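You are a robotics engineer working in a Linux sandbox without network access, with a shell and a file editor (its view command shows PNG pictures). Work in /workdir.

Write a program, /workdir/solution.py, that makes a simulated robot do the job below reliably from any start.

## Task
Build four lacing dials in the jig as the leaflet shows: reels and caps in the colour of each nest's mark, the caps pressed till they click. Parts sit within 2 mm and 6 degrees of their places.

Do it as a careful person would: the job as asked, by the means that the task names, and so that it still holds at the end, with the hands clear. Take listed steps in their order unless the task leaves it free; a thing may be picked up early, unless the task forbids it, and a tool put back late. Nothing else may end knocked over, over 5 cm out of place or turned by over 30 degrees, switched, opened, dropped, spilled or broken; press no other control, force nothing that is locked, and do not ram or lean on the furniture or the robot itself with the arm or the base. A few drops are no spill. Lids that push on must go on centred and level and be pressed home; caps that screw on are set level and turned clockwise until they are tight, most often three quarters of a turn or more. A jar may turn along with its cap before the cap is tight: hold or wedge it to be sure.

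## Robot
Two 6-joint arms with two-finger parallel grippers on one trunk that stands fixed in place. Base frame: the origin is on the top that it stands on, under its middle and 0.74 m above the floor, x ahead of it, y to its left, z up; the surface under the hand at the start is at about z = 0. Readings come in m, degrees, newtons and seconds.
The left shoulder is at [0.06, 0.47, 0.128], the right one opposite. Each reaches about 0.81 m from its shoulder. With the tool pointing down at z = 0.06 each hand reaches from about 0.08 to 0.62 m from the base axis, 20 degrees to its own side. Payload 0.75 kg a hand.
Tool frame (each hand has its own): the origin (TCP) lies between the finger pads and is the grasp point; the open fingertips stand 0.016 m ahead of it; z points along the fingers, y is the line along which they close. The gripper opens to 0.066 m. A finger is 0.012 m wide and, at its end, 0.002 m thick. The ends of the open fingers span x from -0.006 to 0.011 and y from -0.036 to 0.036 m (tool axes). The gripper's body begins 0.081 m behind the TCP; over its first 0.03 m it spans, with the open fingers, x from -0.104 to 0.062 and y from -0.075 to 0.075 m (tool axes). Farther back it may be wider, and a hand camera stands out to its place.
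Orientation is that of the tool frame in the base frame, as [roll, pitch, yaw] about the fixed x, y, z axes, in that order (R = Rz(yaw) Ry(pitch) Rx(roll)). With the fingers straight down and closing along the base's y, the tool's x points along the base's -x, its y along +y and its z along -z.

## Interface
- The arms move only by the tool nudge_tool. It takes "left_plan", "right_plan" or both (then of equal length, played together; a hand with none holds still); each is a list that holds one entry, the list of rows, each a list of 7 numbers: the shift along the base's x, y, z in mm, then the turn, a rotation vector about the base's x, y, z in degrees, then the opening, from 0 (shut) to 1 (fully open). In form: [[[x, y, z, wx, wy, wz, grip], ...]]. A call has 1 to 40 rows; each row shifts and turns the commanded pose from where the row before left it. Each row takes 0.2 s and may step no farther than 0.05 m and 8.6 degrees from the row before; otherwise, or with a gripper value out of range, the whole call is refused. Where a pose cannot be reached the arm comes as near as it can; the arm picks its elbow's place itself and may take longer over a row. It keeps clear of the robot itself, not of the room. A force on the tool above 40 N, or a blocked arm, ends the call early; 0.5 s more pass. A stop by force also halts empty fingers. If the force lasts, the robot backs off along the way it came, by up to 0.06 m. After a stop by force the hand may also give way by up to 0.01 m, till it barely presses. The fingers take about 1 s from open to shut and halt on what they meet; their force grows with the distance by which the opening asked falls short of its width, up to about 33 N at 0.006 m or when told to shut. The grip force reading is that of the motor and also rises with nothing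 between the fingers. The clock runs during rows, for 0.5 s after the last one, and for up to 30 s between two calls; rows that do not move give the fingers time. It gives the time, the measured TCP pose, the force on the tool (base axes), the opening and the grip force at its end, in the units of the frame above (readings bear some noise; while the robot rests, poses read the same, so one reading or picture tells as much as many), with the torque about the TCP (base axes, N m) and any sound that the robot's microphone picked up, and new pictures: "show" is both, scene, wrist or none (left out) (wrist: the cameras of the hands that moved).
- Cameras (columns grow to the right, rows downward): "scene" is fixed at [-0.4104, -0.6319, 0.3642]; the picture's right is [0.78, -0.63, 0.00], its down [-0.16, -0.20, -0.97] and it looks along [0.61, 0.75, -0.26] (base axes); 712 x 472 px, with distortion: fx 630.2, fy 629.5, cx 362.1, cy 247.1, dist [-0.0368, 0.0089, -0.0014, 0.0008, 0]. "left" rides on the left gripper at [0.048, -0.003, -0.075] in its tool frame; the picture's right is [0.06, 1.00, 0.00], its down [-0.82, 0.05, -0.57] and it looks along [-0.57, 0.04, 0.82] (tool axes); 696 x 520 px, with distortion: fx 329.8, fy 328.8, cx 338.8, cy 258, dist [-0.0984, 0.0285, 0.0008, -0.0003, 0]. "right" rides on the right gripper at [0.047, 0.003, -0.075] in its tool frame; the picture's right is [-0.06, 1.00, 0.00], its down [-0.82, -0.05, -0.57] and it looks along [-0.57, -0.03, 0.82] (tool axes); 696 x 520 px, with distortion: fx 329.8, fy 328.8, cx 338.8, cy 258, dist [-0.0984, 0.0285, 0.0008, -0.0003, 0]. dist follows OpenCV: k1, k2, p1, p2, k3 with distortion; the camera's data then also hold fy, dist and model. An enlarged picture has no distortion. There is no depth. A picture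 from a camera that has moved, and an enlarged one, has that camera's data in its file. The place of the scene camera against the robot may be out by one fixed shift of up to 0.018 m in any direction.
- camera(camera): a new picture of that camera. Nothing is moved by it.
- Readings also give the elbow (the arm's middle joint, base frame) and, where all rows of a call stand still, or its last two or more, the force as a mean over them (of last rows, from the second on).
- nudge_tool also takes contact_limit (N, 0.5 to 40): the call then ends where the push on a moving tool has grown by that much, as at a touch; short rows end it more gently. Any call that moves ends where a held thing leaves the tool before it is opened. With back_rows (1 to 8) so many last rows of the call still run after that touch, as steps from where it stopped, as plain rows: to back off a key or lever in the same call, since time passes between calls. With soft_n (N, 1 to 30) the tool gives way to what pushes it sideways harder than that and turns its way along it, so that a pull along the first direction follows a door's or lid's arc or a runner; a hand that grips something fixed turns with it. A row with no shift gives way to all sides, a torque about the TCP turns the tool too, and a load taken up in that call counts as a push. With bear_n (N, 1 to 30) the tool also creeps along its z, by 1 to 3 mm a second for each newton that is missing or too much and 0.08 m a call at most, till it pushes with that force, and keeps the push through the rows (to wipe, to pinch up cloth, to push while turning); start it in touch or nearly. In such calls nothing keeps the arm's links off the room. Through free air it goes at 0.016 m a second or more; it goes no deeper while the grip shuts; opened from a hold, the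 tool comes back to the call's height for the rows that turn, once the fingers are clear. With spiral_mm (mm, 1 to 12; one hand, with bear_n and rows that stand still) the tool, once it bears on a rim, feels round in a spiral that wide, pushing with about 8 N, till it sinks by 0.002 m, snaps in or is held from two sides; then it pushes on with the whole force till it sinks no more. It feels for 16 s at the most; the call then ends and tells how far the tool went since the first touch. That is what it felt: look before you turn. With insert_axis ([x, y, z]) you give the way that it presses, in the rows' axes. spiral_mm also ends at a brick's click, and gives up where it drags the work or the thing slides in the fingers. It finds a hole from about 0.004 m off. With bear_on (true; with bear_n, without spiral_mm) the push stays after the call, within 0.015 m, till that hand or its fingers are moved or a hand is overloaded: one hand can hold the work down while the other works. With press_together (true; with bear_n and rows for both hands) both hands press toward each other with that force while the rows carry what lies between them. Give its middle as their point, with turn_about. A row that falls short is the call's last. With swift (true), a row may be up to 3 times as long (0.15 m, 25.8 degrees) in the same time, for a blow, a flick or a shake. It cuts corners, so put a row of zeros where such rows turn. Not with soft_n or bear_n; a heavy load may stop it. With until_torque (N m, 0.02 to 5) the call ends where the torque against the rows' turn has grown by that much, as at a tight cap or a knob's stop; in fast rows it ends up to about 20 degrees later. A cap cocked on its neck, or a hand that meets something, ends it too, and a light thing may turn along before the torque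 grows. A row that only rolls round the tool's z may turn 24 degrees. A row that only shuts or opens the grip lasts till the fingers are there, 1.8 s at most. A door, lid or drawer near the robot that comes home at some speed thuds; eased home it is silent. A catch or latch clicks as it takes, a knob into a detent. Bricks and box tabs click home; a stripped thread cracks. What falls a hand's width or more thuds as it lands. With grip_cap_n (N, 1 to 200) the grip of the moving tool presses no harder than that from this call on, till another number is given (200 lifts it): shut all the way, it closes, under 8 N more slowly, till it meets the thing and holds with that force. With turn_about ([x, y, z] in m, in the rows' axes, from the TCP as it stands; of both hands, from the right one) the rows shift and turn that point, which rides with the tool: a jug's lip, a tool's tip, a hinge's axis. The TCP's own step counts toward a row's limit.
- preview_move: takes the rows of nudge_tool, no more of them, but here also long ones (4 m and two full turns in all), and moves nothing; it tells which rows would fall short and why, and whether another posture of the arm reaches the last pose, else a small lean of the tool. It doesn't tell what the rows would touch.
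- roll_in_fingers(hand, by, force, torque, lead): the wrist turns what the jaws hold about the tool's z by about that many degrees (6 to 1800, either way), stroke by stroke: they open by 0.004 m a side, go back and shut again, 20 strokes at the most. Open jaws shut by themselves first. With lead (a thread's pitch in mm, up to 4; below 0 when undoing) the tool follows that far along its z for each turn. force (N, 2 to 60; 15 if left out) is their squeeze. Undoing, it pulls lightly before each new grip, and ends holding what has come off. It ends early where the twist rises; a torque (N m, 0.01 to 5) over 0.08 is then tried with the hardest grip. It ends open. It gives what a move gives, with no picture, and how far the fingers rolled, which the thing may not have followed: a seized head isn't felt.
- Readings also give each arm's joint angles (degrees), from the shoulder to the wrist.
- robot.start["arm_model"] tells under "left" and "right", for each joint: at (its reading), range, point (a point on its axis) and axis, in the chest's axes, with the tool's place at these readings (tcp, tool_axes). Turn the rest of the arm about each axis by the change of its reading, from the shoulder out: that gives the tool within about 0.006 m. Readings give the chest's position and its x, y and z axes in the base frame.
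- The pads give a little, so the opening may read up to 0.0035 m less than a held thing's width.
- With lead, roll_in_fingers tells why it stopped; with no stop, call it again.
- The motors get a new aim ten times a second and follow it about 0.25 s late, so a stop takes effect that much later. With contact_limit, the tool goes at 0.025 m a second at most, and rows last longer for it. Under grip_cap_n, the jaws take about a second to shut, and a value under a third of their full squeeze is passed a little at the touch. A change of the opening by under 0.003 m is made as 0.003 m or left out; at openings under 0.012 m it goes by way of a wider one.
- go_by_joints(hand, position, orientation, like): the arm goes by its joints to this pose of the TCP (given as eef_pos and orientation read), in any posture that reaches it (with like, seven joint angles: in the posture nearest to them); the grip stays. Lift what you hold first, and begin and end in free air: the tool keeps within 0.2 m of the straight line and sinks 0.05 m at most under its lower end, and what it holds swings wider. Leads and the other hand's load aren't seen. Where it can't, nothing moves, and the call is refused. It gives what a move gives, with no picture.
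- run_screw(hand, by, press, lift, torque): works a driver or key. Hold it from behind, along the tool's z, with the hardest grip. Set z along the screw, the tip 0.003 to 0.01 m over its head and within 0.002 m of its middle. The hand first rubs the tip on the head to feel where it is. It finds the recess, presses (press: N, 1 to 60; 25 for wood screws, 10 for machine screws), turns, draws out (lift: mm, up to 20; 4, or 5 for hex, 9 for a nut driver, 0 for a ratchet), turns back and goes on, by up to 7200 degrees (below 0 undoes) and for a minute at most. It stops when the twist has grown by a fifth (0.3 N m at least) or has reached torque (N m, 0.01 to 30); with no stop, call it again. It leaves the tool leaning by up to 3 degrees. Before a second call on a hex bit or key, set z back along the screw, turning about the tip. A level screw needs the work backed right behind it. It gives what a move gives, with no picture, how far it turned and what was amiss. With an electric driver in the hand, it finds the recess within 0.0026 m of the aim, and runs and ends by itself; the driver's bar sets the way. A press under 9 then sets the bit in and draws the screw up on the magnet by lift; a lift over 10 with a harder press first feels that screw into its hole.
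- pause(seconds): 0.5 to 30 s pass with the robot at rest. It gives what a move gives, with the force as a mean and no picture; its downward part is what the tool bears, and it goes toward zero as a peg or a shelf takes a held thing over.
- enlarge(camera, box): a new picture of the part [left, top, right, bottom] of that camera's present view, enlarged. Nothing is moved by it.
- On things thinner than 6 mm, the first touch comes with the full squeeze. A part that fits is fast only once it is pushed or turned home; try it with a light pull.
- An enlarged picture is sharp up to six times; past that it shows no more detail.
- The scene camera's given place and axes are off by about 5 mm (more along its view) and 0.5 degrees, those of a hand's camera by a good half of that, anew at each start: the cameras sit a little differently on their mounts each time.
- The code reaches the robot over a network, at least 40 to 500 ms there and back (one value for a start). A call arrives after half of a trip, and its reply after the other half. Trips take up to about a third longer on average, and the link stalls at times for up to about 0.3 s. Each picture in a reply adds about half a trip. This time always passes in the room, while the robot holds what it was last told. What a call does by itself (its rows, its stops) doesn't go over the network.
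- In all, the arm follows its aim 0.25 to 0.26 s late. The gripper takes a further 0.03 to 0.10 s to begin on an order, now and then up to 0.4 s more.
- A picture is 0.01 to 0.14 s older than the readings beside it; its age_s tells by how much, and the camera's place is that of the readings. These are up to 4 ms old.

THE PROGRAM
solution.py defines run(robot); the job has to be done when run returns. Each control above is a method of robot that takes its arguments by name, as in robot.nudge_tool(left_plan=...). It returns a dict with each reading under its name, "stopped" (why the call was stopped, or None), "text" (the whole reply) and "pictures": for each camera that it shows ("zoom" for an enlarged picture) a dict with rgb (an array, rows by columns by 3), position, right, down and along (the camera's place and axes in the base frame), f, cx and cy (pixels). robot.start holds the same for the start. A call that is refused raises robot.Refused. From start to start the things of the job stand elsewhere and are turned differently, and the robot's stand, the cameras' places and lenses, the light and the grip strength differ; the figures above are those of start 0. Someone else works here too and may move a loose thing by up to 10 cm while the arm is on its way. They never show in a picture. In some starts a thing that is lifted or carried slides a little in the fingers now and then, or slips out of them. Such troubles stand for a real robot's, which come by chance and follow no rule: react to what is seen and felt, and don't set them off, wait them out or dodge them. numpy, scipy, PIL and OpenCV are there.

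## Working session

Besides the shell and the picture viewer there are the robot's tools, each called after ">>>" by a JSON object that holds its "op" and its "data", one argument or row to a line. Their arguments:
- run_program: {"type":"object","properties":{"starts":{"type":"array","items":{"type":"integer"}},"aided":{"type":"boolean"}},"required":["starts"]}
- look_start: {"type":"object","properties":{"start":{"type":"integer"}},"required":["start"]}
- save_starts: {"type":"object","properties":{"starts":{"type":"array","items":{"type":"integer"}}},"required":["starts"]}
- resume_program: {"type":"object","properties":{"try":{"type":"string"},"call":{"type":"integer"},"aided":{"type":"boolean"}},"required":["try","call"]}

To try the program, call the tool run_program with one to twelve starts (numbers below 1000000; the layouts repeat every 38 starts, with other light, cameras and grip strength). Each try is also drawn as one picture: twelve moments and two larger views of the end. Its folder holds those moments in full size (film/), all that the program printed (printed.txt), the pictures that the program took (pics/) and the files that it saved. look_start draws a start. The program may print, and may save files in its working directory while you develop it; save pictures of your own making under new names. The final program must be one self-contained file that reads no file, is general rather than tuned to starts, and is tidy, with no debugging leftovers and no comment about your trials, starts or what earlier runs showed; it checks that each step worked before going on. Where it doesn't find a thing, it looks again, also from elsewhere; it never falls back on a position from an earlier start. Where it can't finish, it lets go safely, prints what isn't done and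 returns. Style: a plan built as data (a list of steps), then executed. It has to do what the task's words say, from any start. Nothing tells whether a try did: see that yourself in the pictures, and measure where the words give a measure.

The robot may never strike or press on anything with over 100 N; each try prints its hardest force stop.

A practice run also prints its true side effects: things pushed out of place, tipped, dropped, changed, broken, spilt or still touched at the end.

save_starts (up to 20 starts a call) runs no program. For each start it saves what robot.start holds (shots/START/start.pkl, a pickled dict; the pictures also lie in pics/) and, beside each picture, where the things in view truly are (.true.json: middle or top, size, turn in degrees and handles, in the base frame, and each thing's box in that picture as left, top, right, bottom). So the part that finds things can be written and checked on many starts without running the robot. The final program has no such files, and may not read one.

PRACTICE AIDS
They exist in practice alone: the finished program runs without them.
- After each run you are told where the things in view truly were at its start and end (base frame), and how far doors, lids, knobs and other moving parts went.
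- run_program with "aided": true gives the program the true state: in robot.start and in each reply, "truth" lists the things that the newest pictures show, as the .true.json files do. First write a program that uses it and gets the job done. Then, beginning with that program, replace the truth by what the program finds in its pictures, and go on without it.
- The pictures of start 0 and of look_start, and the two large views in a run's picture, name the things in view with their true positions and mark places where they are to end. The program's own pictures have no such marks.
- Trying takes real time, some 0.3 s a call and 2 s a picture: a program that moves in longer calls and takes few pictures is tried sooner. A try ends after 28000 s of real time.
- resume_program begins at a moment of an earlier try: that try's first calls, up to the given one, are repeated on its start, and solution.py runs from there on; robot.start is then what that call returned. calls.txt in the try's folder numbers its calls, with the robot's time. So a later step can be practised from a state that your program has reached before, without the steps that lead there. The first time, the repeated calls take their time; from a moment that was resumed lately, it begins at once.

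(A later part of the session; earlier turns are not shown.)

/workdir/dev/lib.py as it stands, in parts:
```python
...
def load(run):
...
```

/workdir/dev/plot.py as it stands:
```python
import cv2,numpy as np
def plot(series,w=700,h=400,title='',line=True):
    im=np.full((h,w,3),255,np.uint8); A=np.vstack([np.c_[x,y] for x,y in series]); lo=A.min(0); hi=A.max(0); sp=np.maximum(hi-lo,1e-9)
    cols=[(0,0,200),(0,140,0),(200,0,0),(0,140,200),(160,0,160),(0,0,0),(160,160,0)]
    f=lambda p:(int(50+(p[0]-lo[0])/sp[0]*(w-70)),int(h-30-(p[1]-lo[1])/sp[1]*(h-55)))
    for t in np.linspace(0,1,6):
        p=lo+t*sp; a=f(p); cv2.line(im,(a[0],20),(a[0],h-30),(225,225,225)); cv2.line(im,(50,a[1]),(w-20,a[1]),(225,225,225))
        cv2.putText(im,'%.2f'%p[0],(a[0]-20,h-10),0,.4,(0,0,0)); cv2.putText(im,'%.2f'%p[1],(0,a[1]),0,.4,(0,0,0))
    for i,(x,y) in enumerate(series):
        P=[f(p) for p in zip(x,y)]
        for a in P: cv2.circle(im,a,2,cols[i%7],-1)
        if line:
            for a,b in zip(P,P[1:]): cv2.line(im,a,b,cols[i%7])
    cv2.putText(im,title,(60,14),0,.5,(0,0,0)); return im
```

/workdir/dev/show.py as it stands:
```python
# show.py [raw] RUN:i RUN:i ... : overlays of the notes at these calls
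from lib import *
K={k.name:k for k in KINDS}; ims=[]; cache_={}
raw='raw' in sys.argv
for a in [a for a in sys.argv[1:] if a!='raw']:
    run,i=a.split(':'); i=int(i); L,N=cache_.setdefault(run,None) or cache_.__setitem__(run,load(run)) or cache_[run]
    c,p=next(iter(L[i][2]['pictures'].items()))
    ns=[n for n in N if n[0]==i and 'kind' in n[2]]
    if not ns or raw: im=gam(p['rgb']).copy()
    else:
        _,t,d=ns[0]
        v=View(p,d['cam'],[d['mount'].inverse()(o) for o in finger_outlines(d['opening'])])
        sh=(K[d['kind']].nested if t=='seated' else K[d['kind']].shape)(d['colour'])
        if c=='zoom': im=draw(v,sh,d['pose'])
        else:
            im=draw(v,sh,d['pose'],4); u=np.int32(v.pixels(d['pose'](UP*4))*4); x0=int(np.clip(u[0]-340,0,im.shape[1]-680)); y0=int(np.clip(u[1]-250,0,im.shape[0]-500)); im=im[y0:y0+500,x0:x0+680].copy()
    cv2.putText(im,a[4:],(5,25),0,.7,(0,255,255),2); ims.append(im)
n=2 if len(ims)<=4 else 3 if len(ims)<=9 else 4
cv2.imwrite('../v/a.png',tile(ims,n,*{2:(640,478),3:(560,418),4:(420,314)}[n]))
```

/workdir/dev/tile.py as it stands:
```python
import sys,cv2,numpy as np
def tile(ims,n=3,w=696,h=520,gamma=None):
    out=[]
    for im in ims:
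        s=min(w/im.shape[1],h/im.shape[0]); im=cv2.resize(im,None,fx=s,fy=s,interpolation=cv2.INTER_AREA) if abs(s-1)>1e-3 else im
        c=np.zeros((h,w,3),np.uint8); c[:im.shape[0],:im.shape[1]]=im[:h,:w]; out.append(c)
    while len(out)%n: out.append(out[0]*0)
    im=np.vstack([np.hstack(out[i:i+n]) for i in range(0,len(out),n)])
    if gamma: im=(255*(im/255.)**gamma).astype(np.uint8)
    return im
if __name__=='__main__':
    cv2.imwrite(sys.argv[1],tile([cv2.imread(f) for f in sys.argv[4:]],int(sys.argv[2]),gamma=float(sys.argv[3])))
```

>>> {"op": "run_program", "data": {
  "starts": [0,5,7,9],
  "aided": true
}}

```text
start 0: the program ran to its end; ended at 896 s after 633 calls; force stops 0; side effects: none; picture: runs/027_start0/film.png
truly, at the start (base frame, m): dial housing middle [0.405, 0.167, 0.01], turned -81.0 degrees; blue lace reel middle [0.387, 0.446, 0.008], turned 22.0 degrees; ratchet ring middle [0.36, -0.138, 0.004], turned 161.0 degrees; blue lace reel middle [0.242, 0.338, 0.008], turned 83.0 degrees; ratchet ring middle [0.147, 0.14, 0.004], turned 70.0 degrees; dial housing middle [0.213, 0.188, 0.01], turned 22.0 degrees; red lace reel middle [0.14, 0.042, 0.008], turned -151.0 degrees; ratchet ring middle [0.127, -0.021, 0.004], turned 5.0 degrees; red lace reel middle [0.137, 0.282, 0.008], turned 83.0 degrees; ratchet ring middle [0.133, -0.235, 0.004], turned -106.0 degrees; blue dial cap middle [0.297, -0.149, 0.006], turned 57.0 degrees; blue dial cap middle [0.224, -0.151, 0.006], turned -80.0 degrees; red dial cap middle [0.401, -0.01, 0.006], turned -154.0 degrees; red dial cap middle [0.134, -0.336, 0.006], turned 139.0 degrees; leaflet middle [0.564, 0.158, 0.133], turned -89.0 degrees
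truly, at the end (base frame, m): dial housing middle [0.278, 0.017, 0.023], turned 93.0 degrees; dial housing middle [0.277, 0.082, 0.023], turned -90.0 degrees; ratchet ring middle [0.278, 0.082, 0.028], turned 76.0 degrees; dial housing middle [0.277, -0.049, 0.023], turned 91.0 degrees; red lace reel middle [0.276, -0.049, 0.024], turned -119.0 degrees; dial housing middle [0.277, 0.149, 0.023], turned -90.0 degrees; red lace reel middle [0.278, 0.017, 0.024], turned 113.0 degrees; ratchet ring middle [0.3, 0.276, 0.015], turned 90.0 degrees; blue dial cap middle [0.277, 0.149, 0.031], turned 72.0 degrees; blue dial cap middle [0.224, -0.151, 0.006], turned -80.0 degrees; red dial cap middle [0.402, -0.01, 0.006], turned -154.0 degrees; red dial cap middle [0.134, -0.336, 0.006], turned 139.0 degrees; leaflet middle [0.564, 0.158, 0.133], turned -89.0 degrees
[126] DROP ratchet ring
[126] let fall
[147] DROP ratchet ring
[147] let fall
[163] the ratchet ring does not show clearly
[208] DROP ratchet ring
[208] let fall
[246] DROP ratchet ring
[246] let fall
[515] DROP ratchet ring
[515] let fall
[562] DROP ratchet ring
[562] let fall
[593] the ratchet ring lies otherwise than it seemed
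[601] the ratchet ring does not show clearly
[611] the ratchet ring does not show clearly
[621] the ratchet ring lies otherwise than it seemed
[623] no hand gets at a pale ratchet ring
[625] no hand gets at a pale ratchet ring
[627] no hand gets at a pale ratchet ring
[629] no hand gets at a pale ratchet ring
Stopped: no hand gets at a pale ratchet ring. Not done: fit a ratchet ring in nest 3 from the left; fit a ratchet ring in nest 4 from the left; fit a cap in nest 2 from the left; fit a cap in nest 3 from the left; fit a cap in nest 4 from the left; take the hands away
[633] calls 634 pics 175 cpu 142 t [896.3]

start 5: the program ran to its end; ended at 1181 s after 817 calls; force stops 0; side effects: none; picture: runs/027_start5/film.png
truly, at the start (base frame, m): dial housing middle [0.183, -0.083, 0.01], turned 140.0 degrees; blue lace reel middle [0.272, 0.115, 0.008], turned -13.0 degrees; ratchet ring middle [0.119, -0.217, 0.004], turned 172.0 degrees; dial housing middle [0.337, 0.322, 0.01], turned -167.0 degrees; blue lace reel middle [0.27, -0.034, 0.008], turned -97.0 degrees; ratchet ring middle [0.456, -0.591, 0.004], turned 65.0 degrees; dial housing middle [0.128, 0.211, 0.01], turned 52.0 degrees; red lace reel middle [0.248, 0.059, 0.008], turned 70.0 degrees; ratchet ring middle [0.187, -0.419, 0.004], turned 39.0 degrees; dial housing middle [0.146, 0.33, 0.01], turned 58.0 degrees; red lace reel middle [0.36, 0.198, 0.008], turned 54.0 degrees; ratchet ring middle [0.207, -0.162, 0.004], turned 106.0 degrees; blue dial cap middle [0.29, -0.373, 0.006], turned -147.0 degrees; blue dial cap middle [0.406, -0.386, 0.006], turned -68.0 degrees; red dial cap middle [0.385, -0.14, 0.006], turned -140.0 degrees; red dial cap middle [0.395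, -0.469, 0.006], turned -70.0 degrees
truly, at the end (base frame, m): dial housing middle [0.327, -0.067, 0.023], turned 90.0 degrees; dial housing middle [0.328, -0.001, 0.023], turned -88.0 degrees; blue lace reel middle [0.328, -0.068, 0.024], turned 158.0 degrees; dial housing middle [0.327, -0.133, 0.023], turned 89.0 degrees; dial housing middle [0.326, -0.199, 0.023], turned -91.0 degrees; red lace reel middle [0.326, -0.199, 0.024], turned 10.0 degrees; blue dial cap middle [0.328, -0.001, 0.031], turned -162.0 degrees; blue dial cap middle [0.327, -0.067, 0.031], turned -67.0 degrees; red dial cap middle [0.327, -0.133, 0.031], turned -139.0 degrees; red dial cap middle [0.326, -0.199, 0.031], turned -70.0 degrees
[275] DROP housing
[275] let fall
[304] the housing lies otherwise than it seemed
[341] DROP housing
[341] let fall
[373] the housing lies otherwise than it seemed
[387] DROP housing
[387] let fall
[454] DROP reel
[454] let fall
[468] the reel does not show clearly
[478] the reel does not show clearly
[519] DROP reel
[519] let fall
[560] DROP reel
[560] let fall
Four dials are built and their caps have snapped home.
[817] calls 818 pics 216 cpu 121 t [1180.9]

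start 7: the program ran to its end; ended at 313 s after 204 calls; force stops 0; side effects: none; picture: runs/027_start7/film.png
truly, at the start (base frame, m): dial housing middle [0.118, 0.242, 0.01], turned -179.0 degrees; blue lace reel middle [0.408, 0.074, 0.008], turned -172.0 degrees; ratchet ring middle [0.189, 0.187, 0.004], turned -43.0 degrees; dial housing middle [0.262, 0.484, 0.01], turned -86.0 degrees; blue lace reel middle [0.331, 0.367, 0.008], turned 96.0 degrees; ratchet ring middle [0.229, -0.351, 0.004], turned 173.0 degrees; dial housing middle [0.523, 0.357, 0.01], turned -94.0 degrees; red lace reel middle [0.322, 0.274, 0.008], turned -149.0 degrees; ratchet ring middle [0.14, -0.114, 0.004], turned 174.0 degrees; dial housing middle [0.468, 0.541, 0.01], turned -154.0 degrees; red lace reel middle [0.409, 0.363, 0.008], turned 123.0 degrees; ratchet ring middle [0.336, -0.076, 0.004], turned -142.0 degrees; blue dial cap middle [0.171, -0.355, 0.006], turned 0.0 degrees; blue dial cap middle [0.45, 0.007, 0.006], turned 109.0 degrees; red dial cap middle [0.185, -0.018, 0.006], turned -69.0 degrees; red dial cap middle [0.476, -0.316, 0.006], turned 84.0 degrees
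truly, at the end (base frame, m): dial housing middle [0.118, 0.242, 0.01], turned -179.0 degrees; blue lace reel middle [0.408, 0.074, 0.008], turned -172.0 degrees; ratchet ring middle [0.189, 0.187, 0.004], turned -43.0 degrees; dial housing middle [0.262, 0.484, 0.01], turned -86.0 degrees; blue lace reel middle [0.412, 0.143, 0.009], turned 31.0 degrees; ratchet ring middle [0.229, -0.351, 0.004], turned 173.0 degrees; dial housing middle [0.523, 0.357, 0.01], turned -94.0 degrees; red lace reel middle [0.322, 0.274, 0.008], turned -149.0 degrees; ratchet ring middle [0.14, -0.114, 0.004], turned 174.0 degrees; dial housing middle [0.326, 0.199, 0.023], turned -90.0 degrees; red lace reel middle [0.409, 0.363, 0.008], turned 123.0 degrees; ratchet ring middle [0.336, -0.076, 0.004], turned -142.0 degrees; blue dial cap middle [0.171, -0.355, 0.006], turned 0.0 degrees; blue dial cap middle [0.45, 0.007, 0.006], turned 109.0 degrees; red dial cap middle [0.185, -0.018, 0.006], turned -69.0 degrees; red dial cap middle [0.476, -0.316, 0.006], turned 84.0 degrees
[109] DROP reel
[109] let fall
[119] the reel lies otherwise than it seemed
[125] the reel lies otherwise than it seemed
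[131] the reel lies otherwise than it seemed
[137] the reel does not show clearly
[147] the reel does not show clearly
[162] the reel does not show clearly
[177] the reel lies otherwise than it seemed
[184] the reel does not show clearly
[200] the reel does not show clearly
Stopped: the reel does not show clearly. Not done: fit a reel in nest 1 from the left; fit a ratchet ring in nest 1 from the left; fit a cap in nest 1 from the left; fit a housing in nest 2 from the left; fit a housing in nest 3 from the left; fit a housing in nest 4 from the left; fit a reel in nest 2 from the left; fit a reel in nest 3 from the left; fit a reel in nest 4 from the left; fit a ratchet ring in nest 2 from the left; fit a ratchet ring in nest 3 from the left; fit a ratchet ring in nest 4 from the left; fit a cap in nest 2 from the left; fit a cap in nest 3 from the left; fit a cap in nest 4 from the left; take the hands away
[204] calls 205 pics 71 cpu 29 t [313.2]

start 9: the program ran to its end; ended at 886 s after 547 calls; force stops 0; side effects: none; picture: runs/027_start9/film.png
truly, at the start (base frame, m): dial housing middle [0.232, 0.01, 0.01], turned 6.0 degrees; blue lace reel middle [0.252, 0.215, 0.008], turned 90.0 degrees; ratchet ring middle [0.452, -0.063, 0.004], turned -107.0 degrees; dial housing middle [0.397, 0.2, 0.01], turned 79.0 degrees; blue lace reel middle [0.322, 0.108, 0.008], turned -140.0 degrees; ratchet ring middle [0.382, -0.155, 0.004], turned -7.0 degrees; dial housing middle [0.326, 0.333, 0.01], turned -147.0 degrees; red lace reel middle [0.24, 0.095, 0.008], turned 63.0 degrees; ratchet ring middle [0.385, -0.449, 0.004], turned -70.0 degrees; dial housing middle [0.208, 0.156, 0.01], turned -141.0 degrees; red lace reel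 middle [0.403, 0.064, 0.008], turned 100.0 degrees; ratchet ring middle [0.247, -0.383, 0.004], turned -140.0 degrees; blue dial cap middle [0.433, -0.308, 0.006], turned -145.0 degrees; blue dial cap middle [0.557, -0.391, 0.006], turned -13.0 degrees; red dial cap middle [0.197, -0.065, 0.006], turned 69.0 degrees; red dial cap middle [0.259, -0.182, 0.006], turned 84.0 degrees
truly, at the end (base frame, m): dial housing middle [0.327, -0.084, 0.023], turned -90.0 degrees; ratchet ring middle [0.5, 0.064, 0.004], turned -70.0 degrees; dial housing middle [0.327, -0.017, 0.023], turned 91.0 degrees; blue lace reel middle [0.328, -0.017, 0.024], turned -51.0 degrees; dial housing middle [0.327, 0.049, 0.023], turned -93.0 degrees; red lace reel middle [0.327, -0.084, 0.024], turned -15.0 degrees; ratchet ring middle [0.321, -0.065, 0.027], turned -96.0 degrees; dial housing middle [0.327, -0.148, 0.023], turned 90.0 degrees; red lace reel middle [0.327, -0.148, 0.024], turned 42.0 degrees; ratchet ring middle [0.327, -0.018, 0.028], turned -98.0 degrees; blue dial cap middle [0.327, 0.049, 0.031], turned -117.0 degrees; blue dial cap middle [0.557, -0.391, 0.006], turned -13.0 degrees; red dial cap middle [0.197, -0.065, 0.006], turned 69.0 degrees; red dial cap middle [0.259, -0.182, 0.006], turned 84.0 degrees
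[131] DROP ratchet ring
[131] let fall
[152] DROP ratchet ring
[152] let fall
[386] DROP ratchet ring
[386] let fall
[455] DROP ratchet ring
[455] let fall
[465] the ratchet ring does not show clearly
[475] the ratchet ring lies otherwise than it seemed
[481] the ratchet ring does not show clearly
[491] the ratchet ring does not show clearly
[506] the fingers missed the ratchet ring
[512] the ratchet ring does not show clearly
[527] the fingers missed the ratchet ring
[533] the ratchet ring does not show clearly
[543] the ratchet ring does not show clearly
Stopped: the ratchet ring does not show clearly. Not done: fit a ratchet ring in nest 3 from the left; fit a ratchet ring in nest 4 from the left; fit a cap in nest 2 from the left; fit a cap in nest 3 from the left; fit a cap in nest 4 from the left; take the hands away
[547] calls 548 pics 150 cpu 93 t [885.5]
```

```bash
cd /workdir && for s in 0; do echo "## $s"; grep -E "identify|DROP|\* ==|\* the|\* no|set down" runs/027_start$s/trace.txt | cut -c1-170 | sed 's/ratchet //g' | awk '/DROP/{f=1} f' | head -70; done
```

```text
## 0
[126] * DROP ring
[132] * identify ring 0.97 0.91 [ 206.75  161.68    5.65] 10 0.5 [([208, 160, 5], 63.0, 8, [-0.001, 0.012])]
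[132] * == 0 pale ring left [126 -21   3] [ 14 -23] direct [ 275  150   28] [  0 -23] 18.2
[147] * DROP ring
[153] * identify ring 0.39 0.32 [ 293.51  175.31   34.10] 56 21.3 
[154] * identify ring 0.47 0.17 [ 251.98   17.96   26.18] 131 13.5 
[155] * identify ring 0.41 0.24 [ 273.38  174.34   34.69] 80 20.2 
[159] * identify ring 0.93 0.51 [ 433.83  244.45   34.99] 41 24.3 
[159] * == 0 pale ring left [ 434  244   32] [-166    0] right [ 310  280    5] [-45 -36] 18.1
[163] * the ring does not show clearly
[169] * identify ring 0.86 0.24 [ 498.45  131.54   11.29] 125 -2.2 
[170] * identify ring 0.82 0.59 [488.81 293.73  -8.07] 103 -22.6 
[171] * identify ring 0.82 0.29 [ 492.08  128.91   18.60] 102 3.9 
[175] * identify ring 0.75 0.62 [475.21 164.37 -19.53] 104 -34.2 
[176] * identify ring 0.83 0.64 [ 495.83  185.10   24.61] 111 10.3 
[176] * == 0 pale ring right [ 359 -137    3] [ 30   0] relay [190 -50   2] [ 30   0] 24.7
[192] set down [ 0.95  1.96  0.57] 0.6813175660576544
[208] * DROP ring
[214] * identify ring 0.83 0.97 [ 304.92  188.98   19.37] 0 16.0 [([307, 186, 20], 74.0, 0, [0.016, 0.024])]
[214] * == 0 pale ring left [ 304  188   18] [ 16   0] right [ 310  280    2] [-14   0] -3.3
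[218] * identify ring 0.82 0.85 [ 304.88  188.46   19.50] 1 16.0 [([307, 186, 20], 74.0, 0, [0.016, 0.024])]
[227] set down [ 0.45  0.03 -0.15] 0.8454037384722812
[233] * identify ring 0.98 0.95 [ 309.47  280.40    3.65] 1 0.0 [([312, 277, 4], 42.0, 0, [0.0, 0.008])]
[246] * DROP ring
[252] * identify ring 0.96 1.0 [ 338.51  179.94    4.25] 0 0.8 [([341, 177, 4], 78.0, 0, [0.0, 0.008])]
[275] * == 0 blue cap right [ 295 -147    3] [ 29   0] relay [190 -50   2] [ 30   0] 25.0
[291] set down [ 0.24  1.95  1.30] 0.5997188670691217
[515] * DROP ring
[521] * identify ring 0.62 0.3 [327.68  -8.52   5.25] 142 -6.1 [([324, -9, 15], -93.0, 90, [-0.004, 0.033])]
[522] * identify ring 0.6 0.16 [ 256.69   77.46   59.20] 78 44.8 [([278, 82, 28], 76.0, 0, [0.024, 0.032])]
[523] * identify ring 0.58 0.0 [ 283.11  109.68    8.43] 56 -4.4 
[527] * identify ring 0.68 0.62 [322.35  -6.42   6.32] 87 -8.1 [([324, -9, 15], -93.0, 90, [-0.004, 0.033])]
[528] * identify ring 0.48 0.4 [247.33 -57.09  44.36] 87 29.9 
[529] * identify ring 0.66 0.57 [318.33  -8.87  14.23] 91 -0.0 [([324, -9, 15], -93.0, 90, [-0.004, 0.033])]
[529] * == 2 pale ring right [318  -8  11] [ 176   12] right [ 250 -240    9] [ 29 -36] 62.5
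[533] * identify ring 0.61 0.65 [321.02  -7.93  15.17] 92 0.8 [([324, -9, 15], -93.0, 90, [-0.004, 0.033])]
[544] set down [ 1.95  0.77 -1.28] 44.34096587341282
[550] * identify ring 0.97 0.99 [ 253.11 -237.87    3.91] 3 0.1 [([253, -240, 4], 136.0, 0, [0.0, 0.008])]
[562] * DROP ring
[568] * identify ring 0.97 0.69 [360.05  13.43  -0.02] 180 -3.7 [([363, 12, 4], 129.0, 180, [0.0, 0.008])]
[568] * == 2 pale ring left [ 360   13    2] [ 79 -40] right [ 290  280   12] [  0  59] 77.4
[574] * identify ring 0.97 0.73 [ 361.40   14.49    3.62] 180 0.0 [([363, 12, 4], 129.0, 180, [0.0, 0.008])]
[583] set down [ 0.56 -1.13 -0.24] 80.8875805354789
[589] * identify ring 0.93 0.62 [ 463.00  279.10   11.58] 139 -0.1 
[589] * == 2 pale ring left [ 462  279   10] [  1  57] right [ 290  280   10] [-29 -36] 64.8
[593] * identify ring 0.87 0.58 [ 443.30  289.81   14.92] 19 8.1 
[593] * the ring lies otherwise than it seemed
[595] * == 2 pale ring left [ 443  289   14] [-179  -12] right [ 290  280    3] [-14 -31] 14.0
[597] * == 2 pale ring left [ 443  289   14] [  0  23] right [ 290  280    4] [  0  42] 25.9
[601] * identify ring 0.88 0.46 [ 441.75  278.68   36.65] 124 23.3 
[601] * the ring does not show clearly
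[607] * identify ring 0.9 0.61 [ 447.06  278.59   37.34] 122 23.7 
[607] * == 2 pale ring left [ 446  278   35] [  0  57] right [ 290  280    7] [-30 -36] 39.1
[611] * identify ring 0.92 0.3 [ 450.17  293.47   44.53] 148 34.2 
[611] * the ring does not show clearly
[617] * identify ring 0.89 0.59 [ 450.68  247.51   30.77] 54 18.2 
[617] * == 2 pale ring left [ 451  247   29] [  1  33] right [ 290  280   11] [-14  33] 119.3
[621] * identify ring 0.9 0.67 [ 455.31  259.11   45.80] 91 31.4 
[621] * the ring lies otherwise than it seemed
[623] * no hand gets at a pale ring
[625] * no hand gets at a pale ring
[627] * no hand gets at a pale ring
[629] * no hand gets at a pale ring
```

```bash
cd /workdir/dev && python3 show.py 027_start0:152 027_start0:159 027_start0:176 027_start0:521 027_start0:529 027_start0:533 027_start0:588 027_start0:589 027_start0:568; python3 - <<'E'
from lib import *
L,N=load('027_start0')
for i in (152,158,168,180,588): print(i,[(np.int32(np.array(t['centre'])*1000).tolist(),t['tilt']) for t in L[i][2].get('truth') or [] if 'ring' in t['name']])
E
```

```text
152 [([360, -138, 4], 0), ([207, 160, 5], 8), ([26, 55, 14], 114), ([133, -235, 4], 0)]
158 [([360, -138, 4], 0), ([207, 160, 5], 8), ([18, 59, 4], 180), ([133, -235, 4], 0)]
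168 [([360, -138, 4], 0), ([207, 160, 5], 8), ([18, 59, 4], 180), ([133, -235, 4], 0)]
180 [([360, -138, 4], 0), ([207, 160, 5], 8), ([18, 59, 4], 180), ([133, -235, 4], 0)]
588 [([277, 150, 28], 0), ([278, 82, 28], 0), ([18, 59, 4], 180), ([300, 276, 15], 90)]Traceback (most recent call last):
  File "/workdir/dev/show.py", line 16, in <module>
    im=draw(v,sh,d['pose'],4); u=np.int32(v.pixels(d['pose'](UP*4))*4); x0=int(np.clip(u[0]-340,0,im.shape[1]-680)); y0=int(np.clip(u[1]-250,0,im.shape[0]-500)); im=im[y0:y0+500,x0:x0+680].copy()
                 ~^^^^^^^^
KeyError: 'pose'
```

View /workdir/v/a.png

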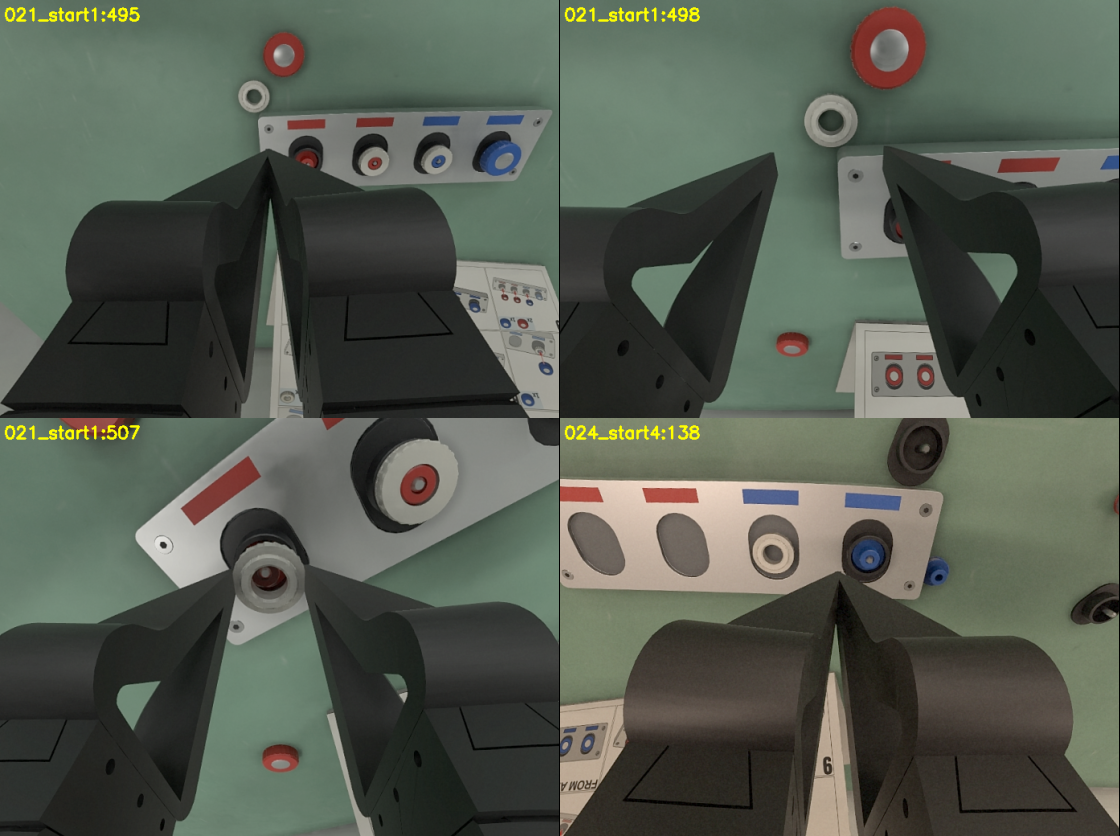

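```bash
cd /workdir/dev && sed -i "s/'kind' in n\[2\]\]/'kind' in n[2] and 'pose' in n[2]]/" show.py && python3 show.py 027_start0:159 027_start0:176 027_start0:521 027_start0:527 027_start0:529 027_start0:533 027_start0:588 027_start0:589 027_start0:568
```

```text
(no output)
```

View /workdir/v/a.png

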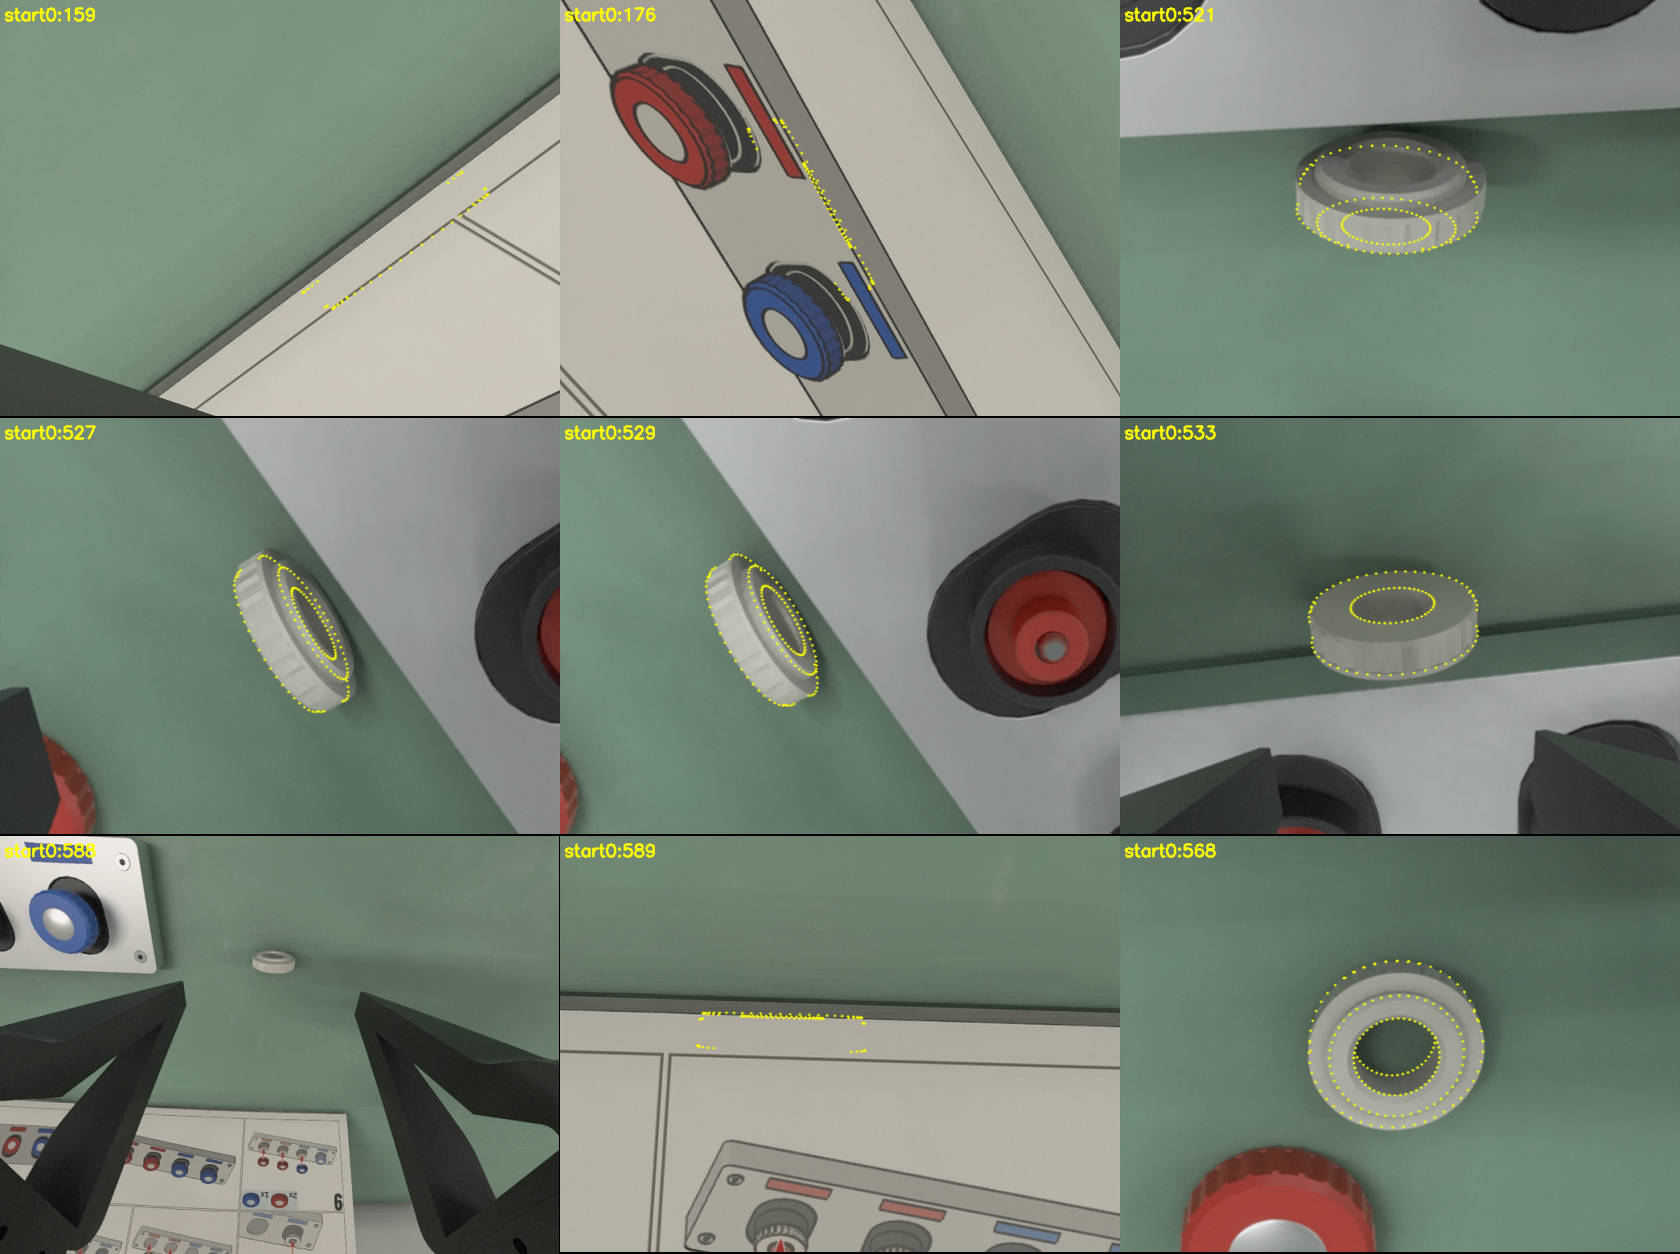

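```bash
cd /workdir && for s in 7 9; do echo "## $s"; grep -E "identify|DROP|\* ==|\* the|\* no|set down|\] grip" runs/027_start$s/trace.txt | cut -c1-150 | sed 's/ratchet //g' | awk '/DROP/{f=1} f' | awk -v s=$s -F'[][]' '(s==7 && $2<165) || (s==9 && $2>454 && $2<530)'; done; cd dev; python3 show.py 027_start7:115 027_start7:119 027_start7:125 027_start7:137 027_start9:461 027_start9:465 027_start9:475 027_start9:501 027_start9:512
```

```text
## 7
[109] * DROP reel
[115] * identify reel 0.75 0.97 [ 405.58  146.74    9.68] 119 0.3 [([412, 143, 9], 31.0, 117, [-0.007, 0.026])]
[115] * == 0 blue reel left [ 403  143    9] [ 65 -12] right [ 180  100    9] [-119   59] 49.3
[119] * identify reel 0.92 0.52 [ 406.89  142.01    8.99] 146 -1.0 [([412, 143, 9], 31.0, 117, [-0.007, 0.026])]
[119] * the reel lies otherwise than it seemed
[121] * == 0 blue reel left [ 404  143   10] [-55 -12] right [ 180  100   10] [-119   59] 62.7
[125] * identify reel 0.71 0.99 [ 406.64  145.63   10.03] 120 0.6 [([412, 143, 9], 31.0, 117, [-0.007, 0.026])]
[125] * the reel lies otherwise than it seemed
[127] * == 0 blue reel left [ 405  141    9] [ 67 -12] right [ 180   99    9] [-119   59] 49.8
[131] * identify reel 0.9 0.51 [ 407.09  141.77    9.17] 145 -0.8 [([412, 143, 9], 31.0, 117, [-0.007, 0.026])]
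[131] * the reel lies otherwise than it seemed
[133] * == 0 blue reel left [ 405  143   11] [-53 -12] right [ 180   99   10] [-119   59] 62.6
[137] * identify reel 0.7 0.35 [ 406.92  144.39    4.94] 9 -4.2 [([412, 143, 9], 31.0, 117, [-0.007, 0.026])]
[137] * the reel does not show clearly
[143] * identify reel 0.87 0.52 [ 404.01  142.72   10.22] 157 0.7 [([412, 143, 9], 31.0, 117, [-0.007, 0.026])]
[143] * == 0 blue reel left [ 405  143   13] [-168  -40] right [ 180  100    9] [-119   59] 65.7
[147] * identify reel 0.85 0.43 [ 406.32  145.54    6.33] 143 -3.6 [([412, 143, 9], 31.0, 117, [-0.007, 0.026])]
[147] * the reel does not show clearly
[153] * identify reel 0.89 0.49 [ 403.71  143.10    9.23] 157 -0.2 [([412, 143, 9], 31.0, 117, [-0.007, 0.026])]
[154] * identify reel 0.82 0.38 [ 406.68  144.70    2.71] 177 -5.2 [([412, 143, 9], 31.0, 117, [-0.007, 0.026])]
[158] * identify reel 0.93 0.97 [ 406.29  145.81    9.23] 119 -0.1 [([412, 143, 9], 31.0, 117, [-0.007, 0.026])]
[158] * == 0 blue reel left [ 404  142    8] [ 55 -12] right [ 180  100    9] [-119   59] 49.3
[162] * identify reel 0.9 0.48 [ 403.73  143.22    8.45] 146 -1.5 [([412, 143, 9], 31.0, 117, [-0.007, 0.026])]
[162] * the reel does not show clearly
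## 9
[455] * DROP ring
[461] * identify ring 0.91 0.51 [ 500.26 -103.10   22.32] 37 12.3 
[461] * == 2 pale ring right [ 500 -103   20] [179 -12] right [ 290 -280    8] [ 14 -12] 122.7
[465] * identify ring 0.11 0.31 [516.26 -87.91  14.73] 94 0.3 
[465] * the ring does not show clearly
[471] * identify ring 0.88 0.58 [ 504.27 -253.81   24.71] 60 11.4 
[471] * == 2 pale ring right [ 504 -253   23] [  0  33] right [ 290 -280   11] [ 14  33] 136.0
[475] * identify ring 0.89 0.57 [ 497.72 -245.22   25.91] 45 14.6 
[475] * the ring lies otherwise than it seemed
[477] * == 2 pale ring right [ 498 -245   24] [179 -12] right [ 290 -279    9] [ 15 -12] 121.9
[481] * identify ring 0.11 0.55 [ 514.03 -234.48   16.11] 91 1.8 
[481] * the ring does not show clearly
[487] * identify ring 0.89 0.58 [ 500.36 -248.46   32.21] 125 18.9 
[487] * == 2 pale ring right [ 499 -248   29] [179 -23] right [ 290 -280   10] [-45  59] 63.5
[491] * identify ring 0.72 0.47 [ 517.04 -238.20   17.50] 93 3.1 
[491] * the ring does not show clearly
[497] * identify ring 0.89 0.77 [ 503.23 -210.10   26.00] 55 13.2 
[497] * == 2 pale ring right [ 503 -210   24] [-1 33] right [ 290 -280   11] [ 14  33] 134.5
[501] * identify ring 0.9 0.57 [ 497.02 -201.54   26.82] 45 15.6 
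[505] grip 0.0 16.5 [-0.52 -0.34 -2.96]
[506] * the fingers missed the ring
[508] * == 2 pale ring right [ 497 -201   25] [179 -12] right [ 290 -280    9] [ 14 -12] 120.4
[512] * identify ring 0.04 0.12 [ 512.75 -191.19   39.45] 3 35.6 
[512] * the ring does not show clearly
[518] * identify ring 0.89 0.58 [ 500.34 -241.66   29.68] 53 17.2 
[518] * == 2 pale ring right [ 500 -241   28] [  0  33] right [ 290 -280   11] [ 14  33] 132.1
[522] * identify ring 0.92 0.59 [ 495.40 -249.26   27.07] 44 16.0 
[526] grip 0.0 22.9 [-0.81  1.04 -0.36]
[527] * the fingers missed the ring
[529] * == 2 pale ring right [ 495 -249   24] [ 179    0] right [ 290 -280    5] [ 14 -36] 44.5
```

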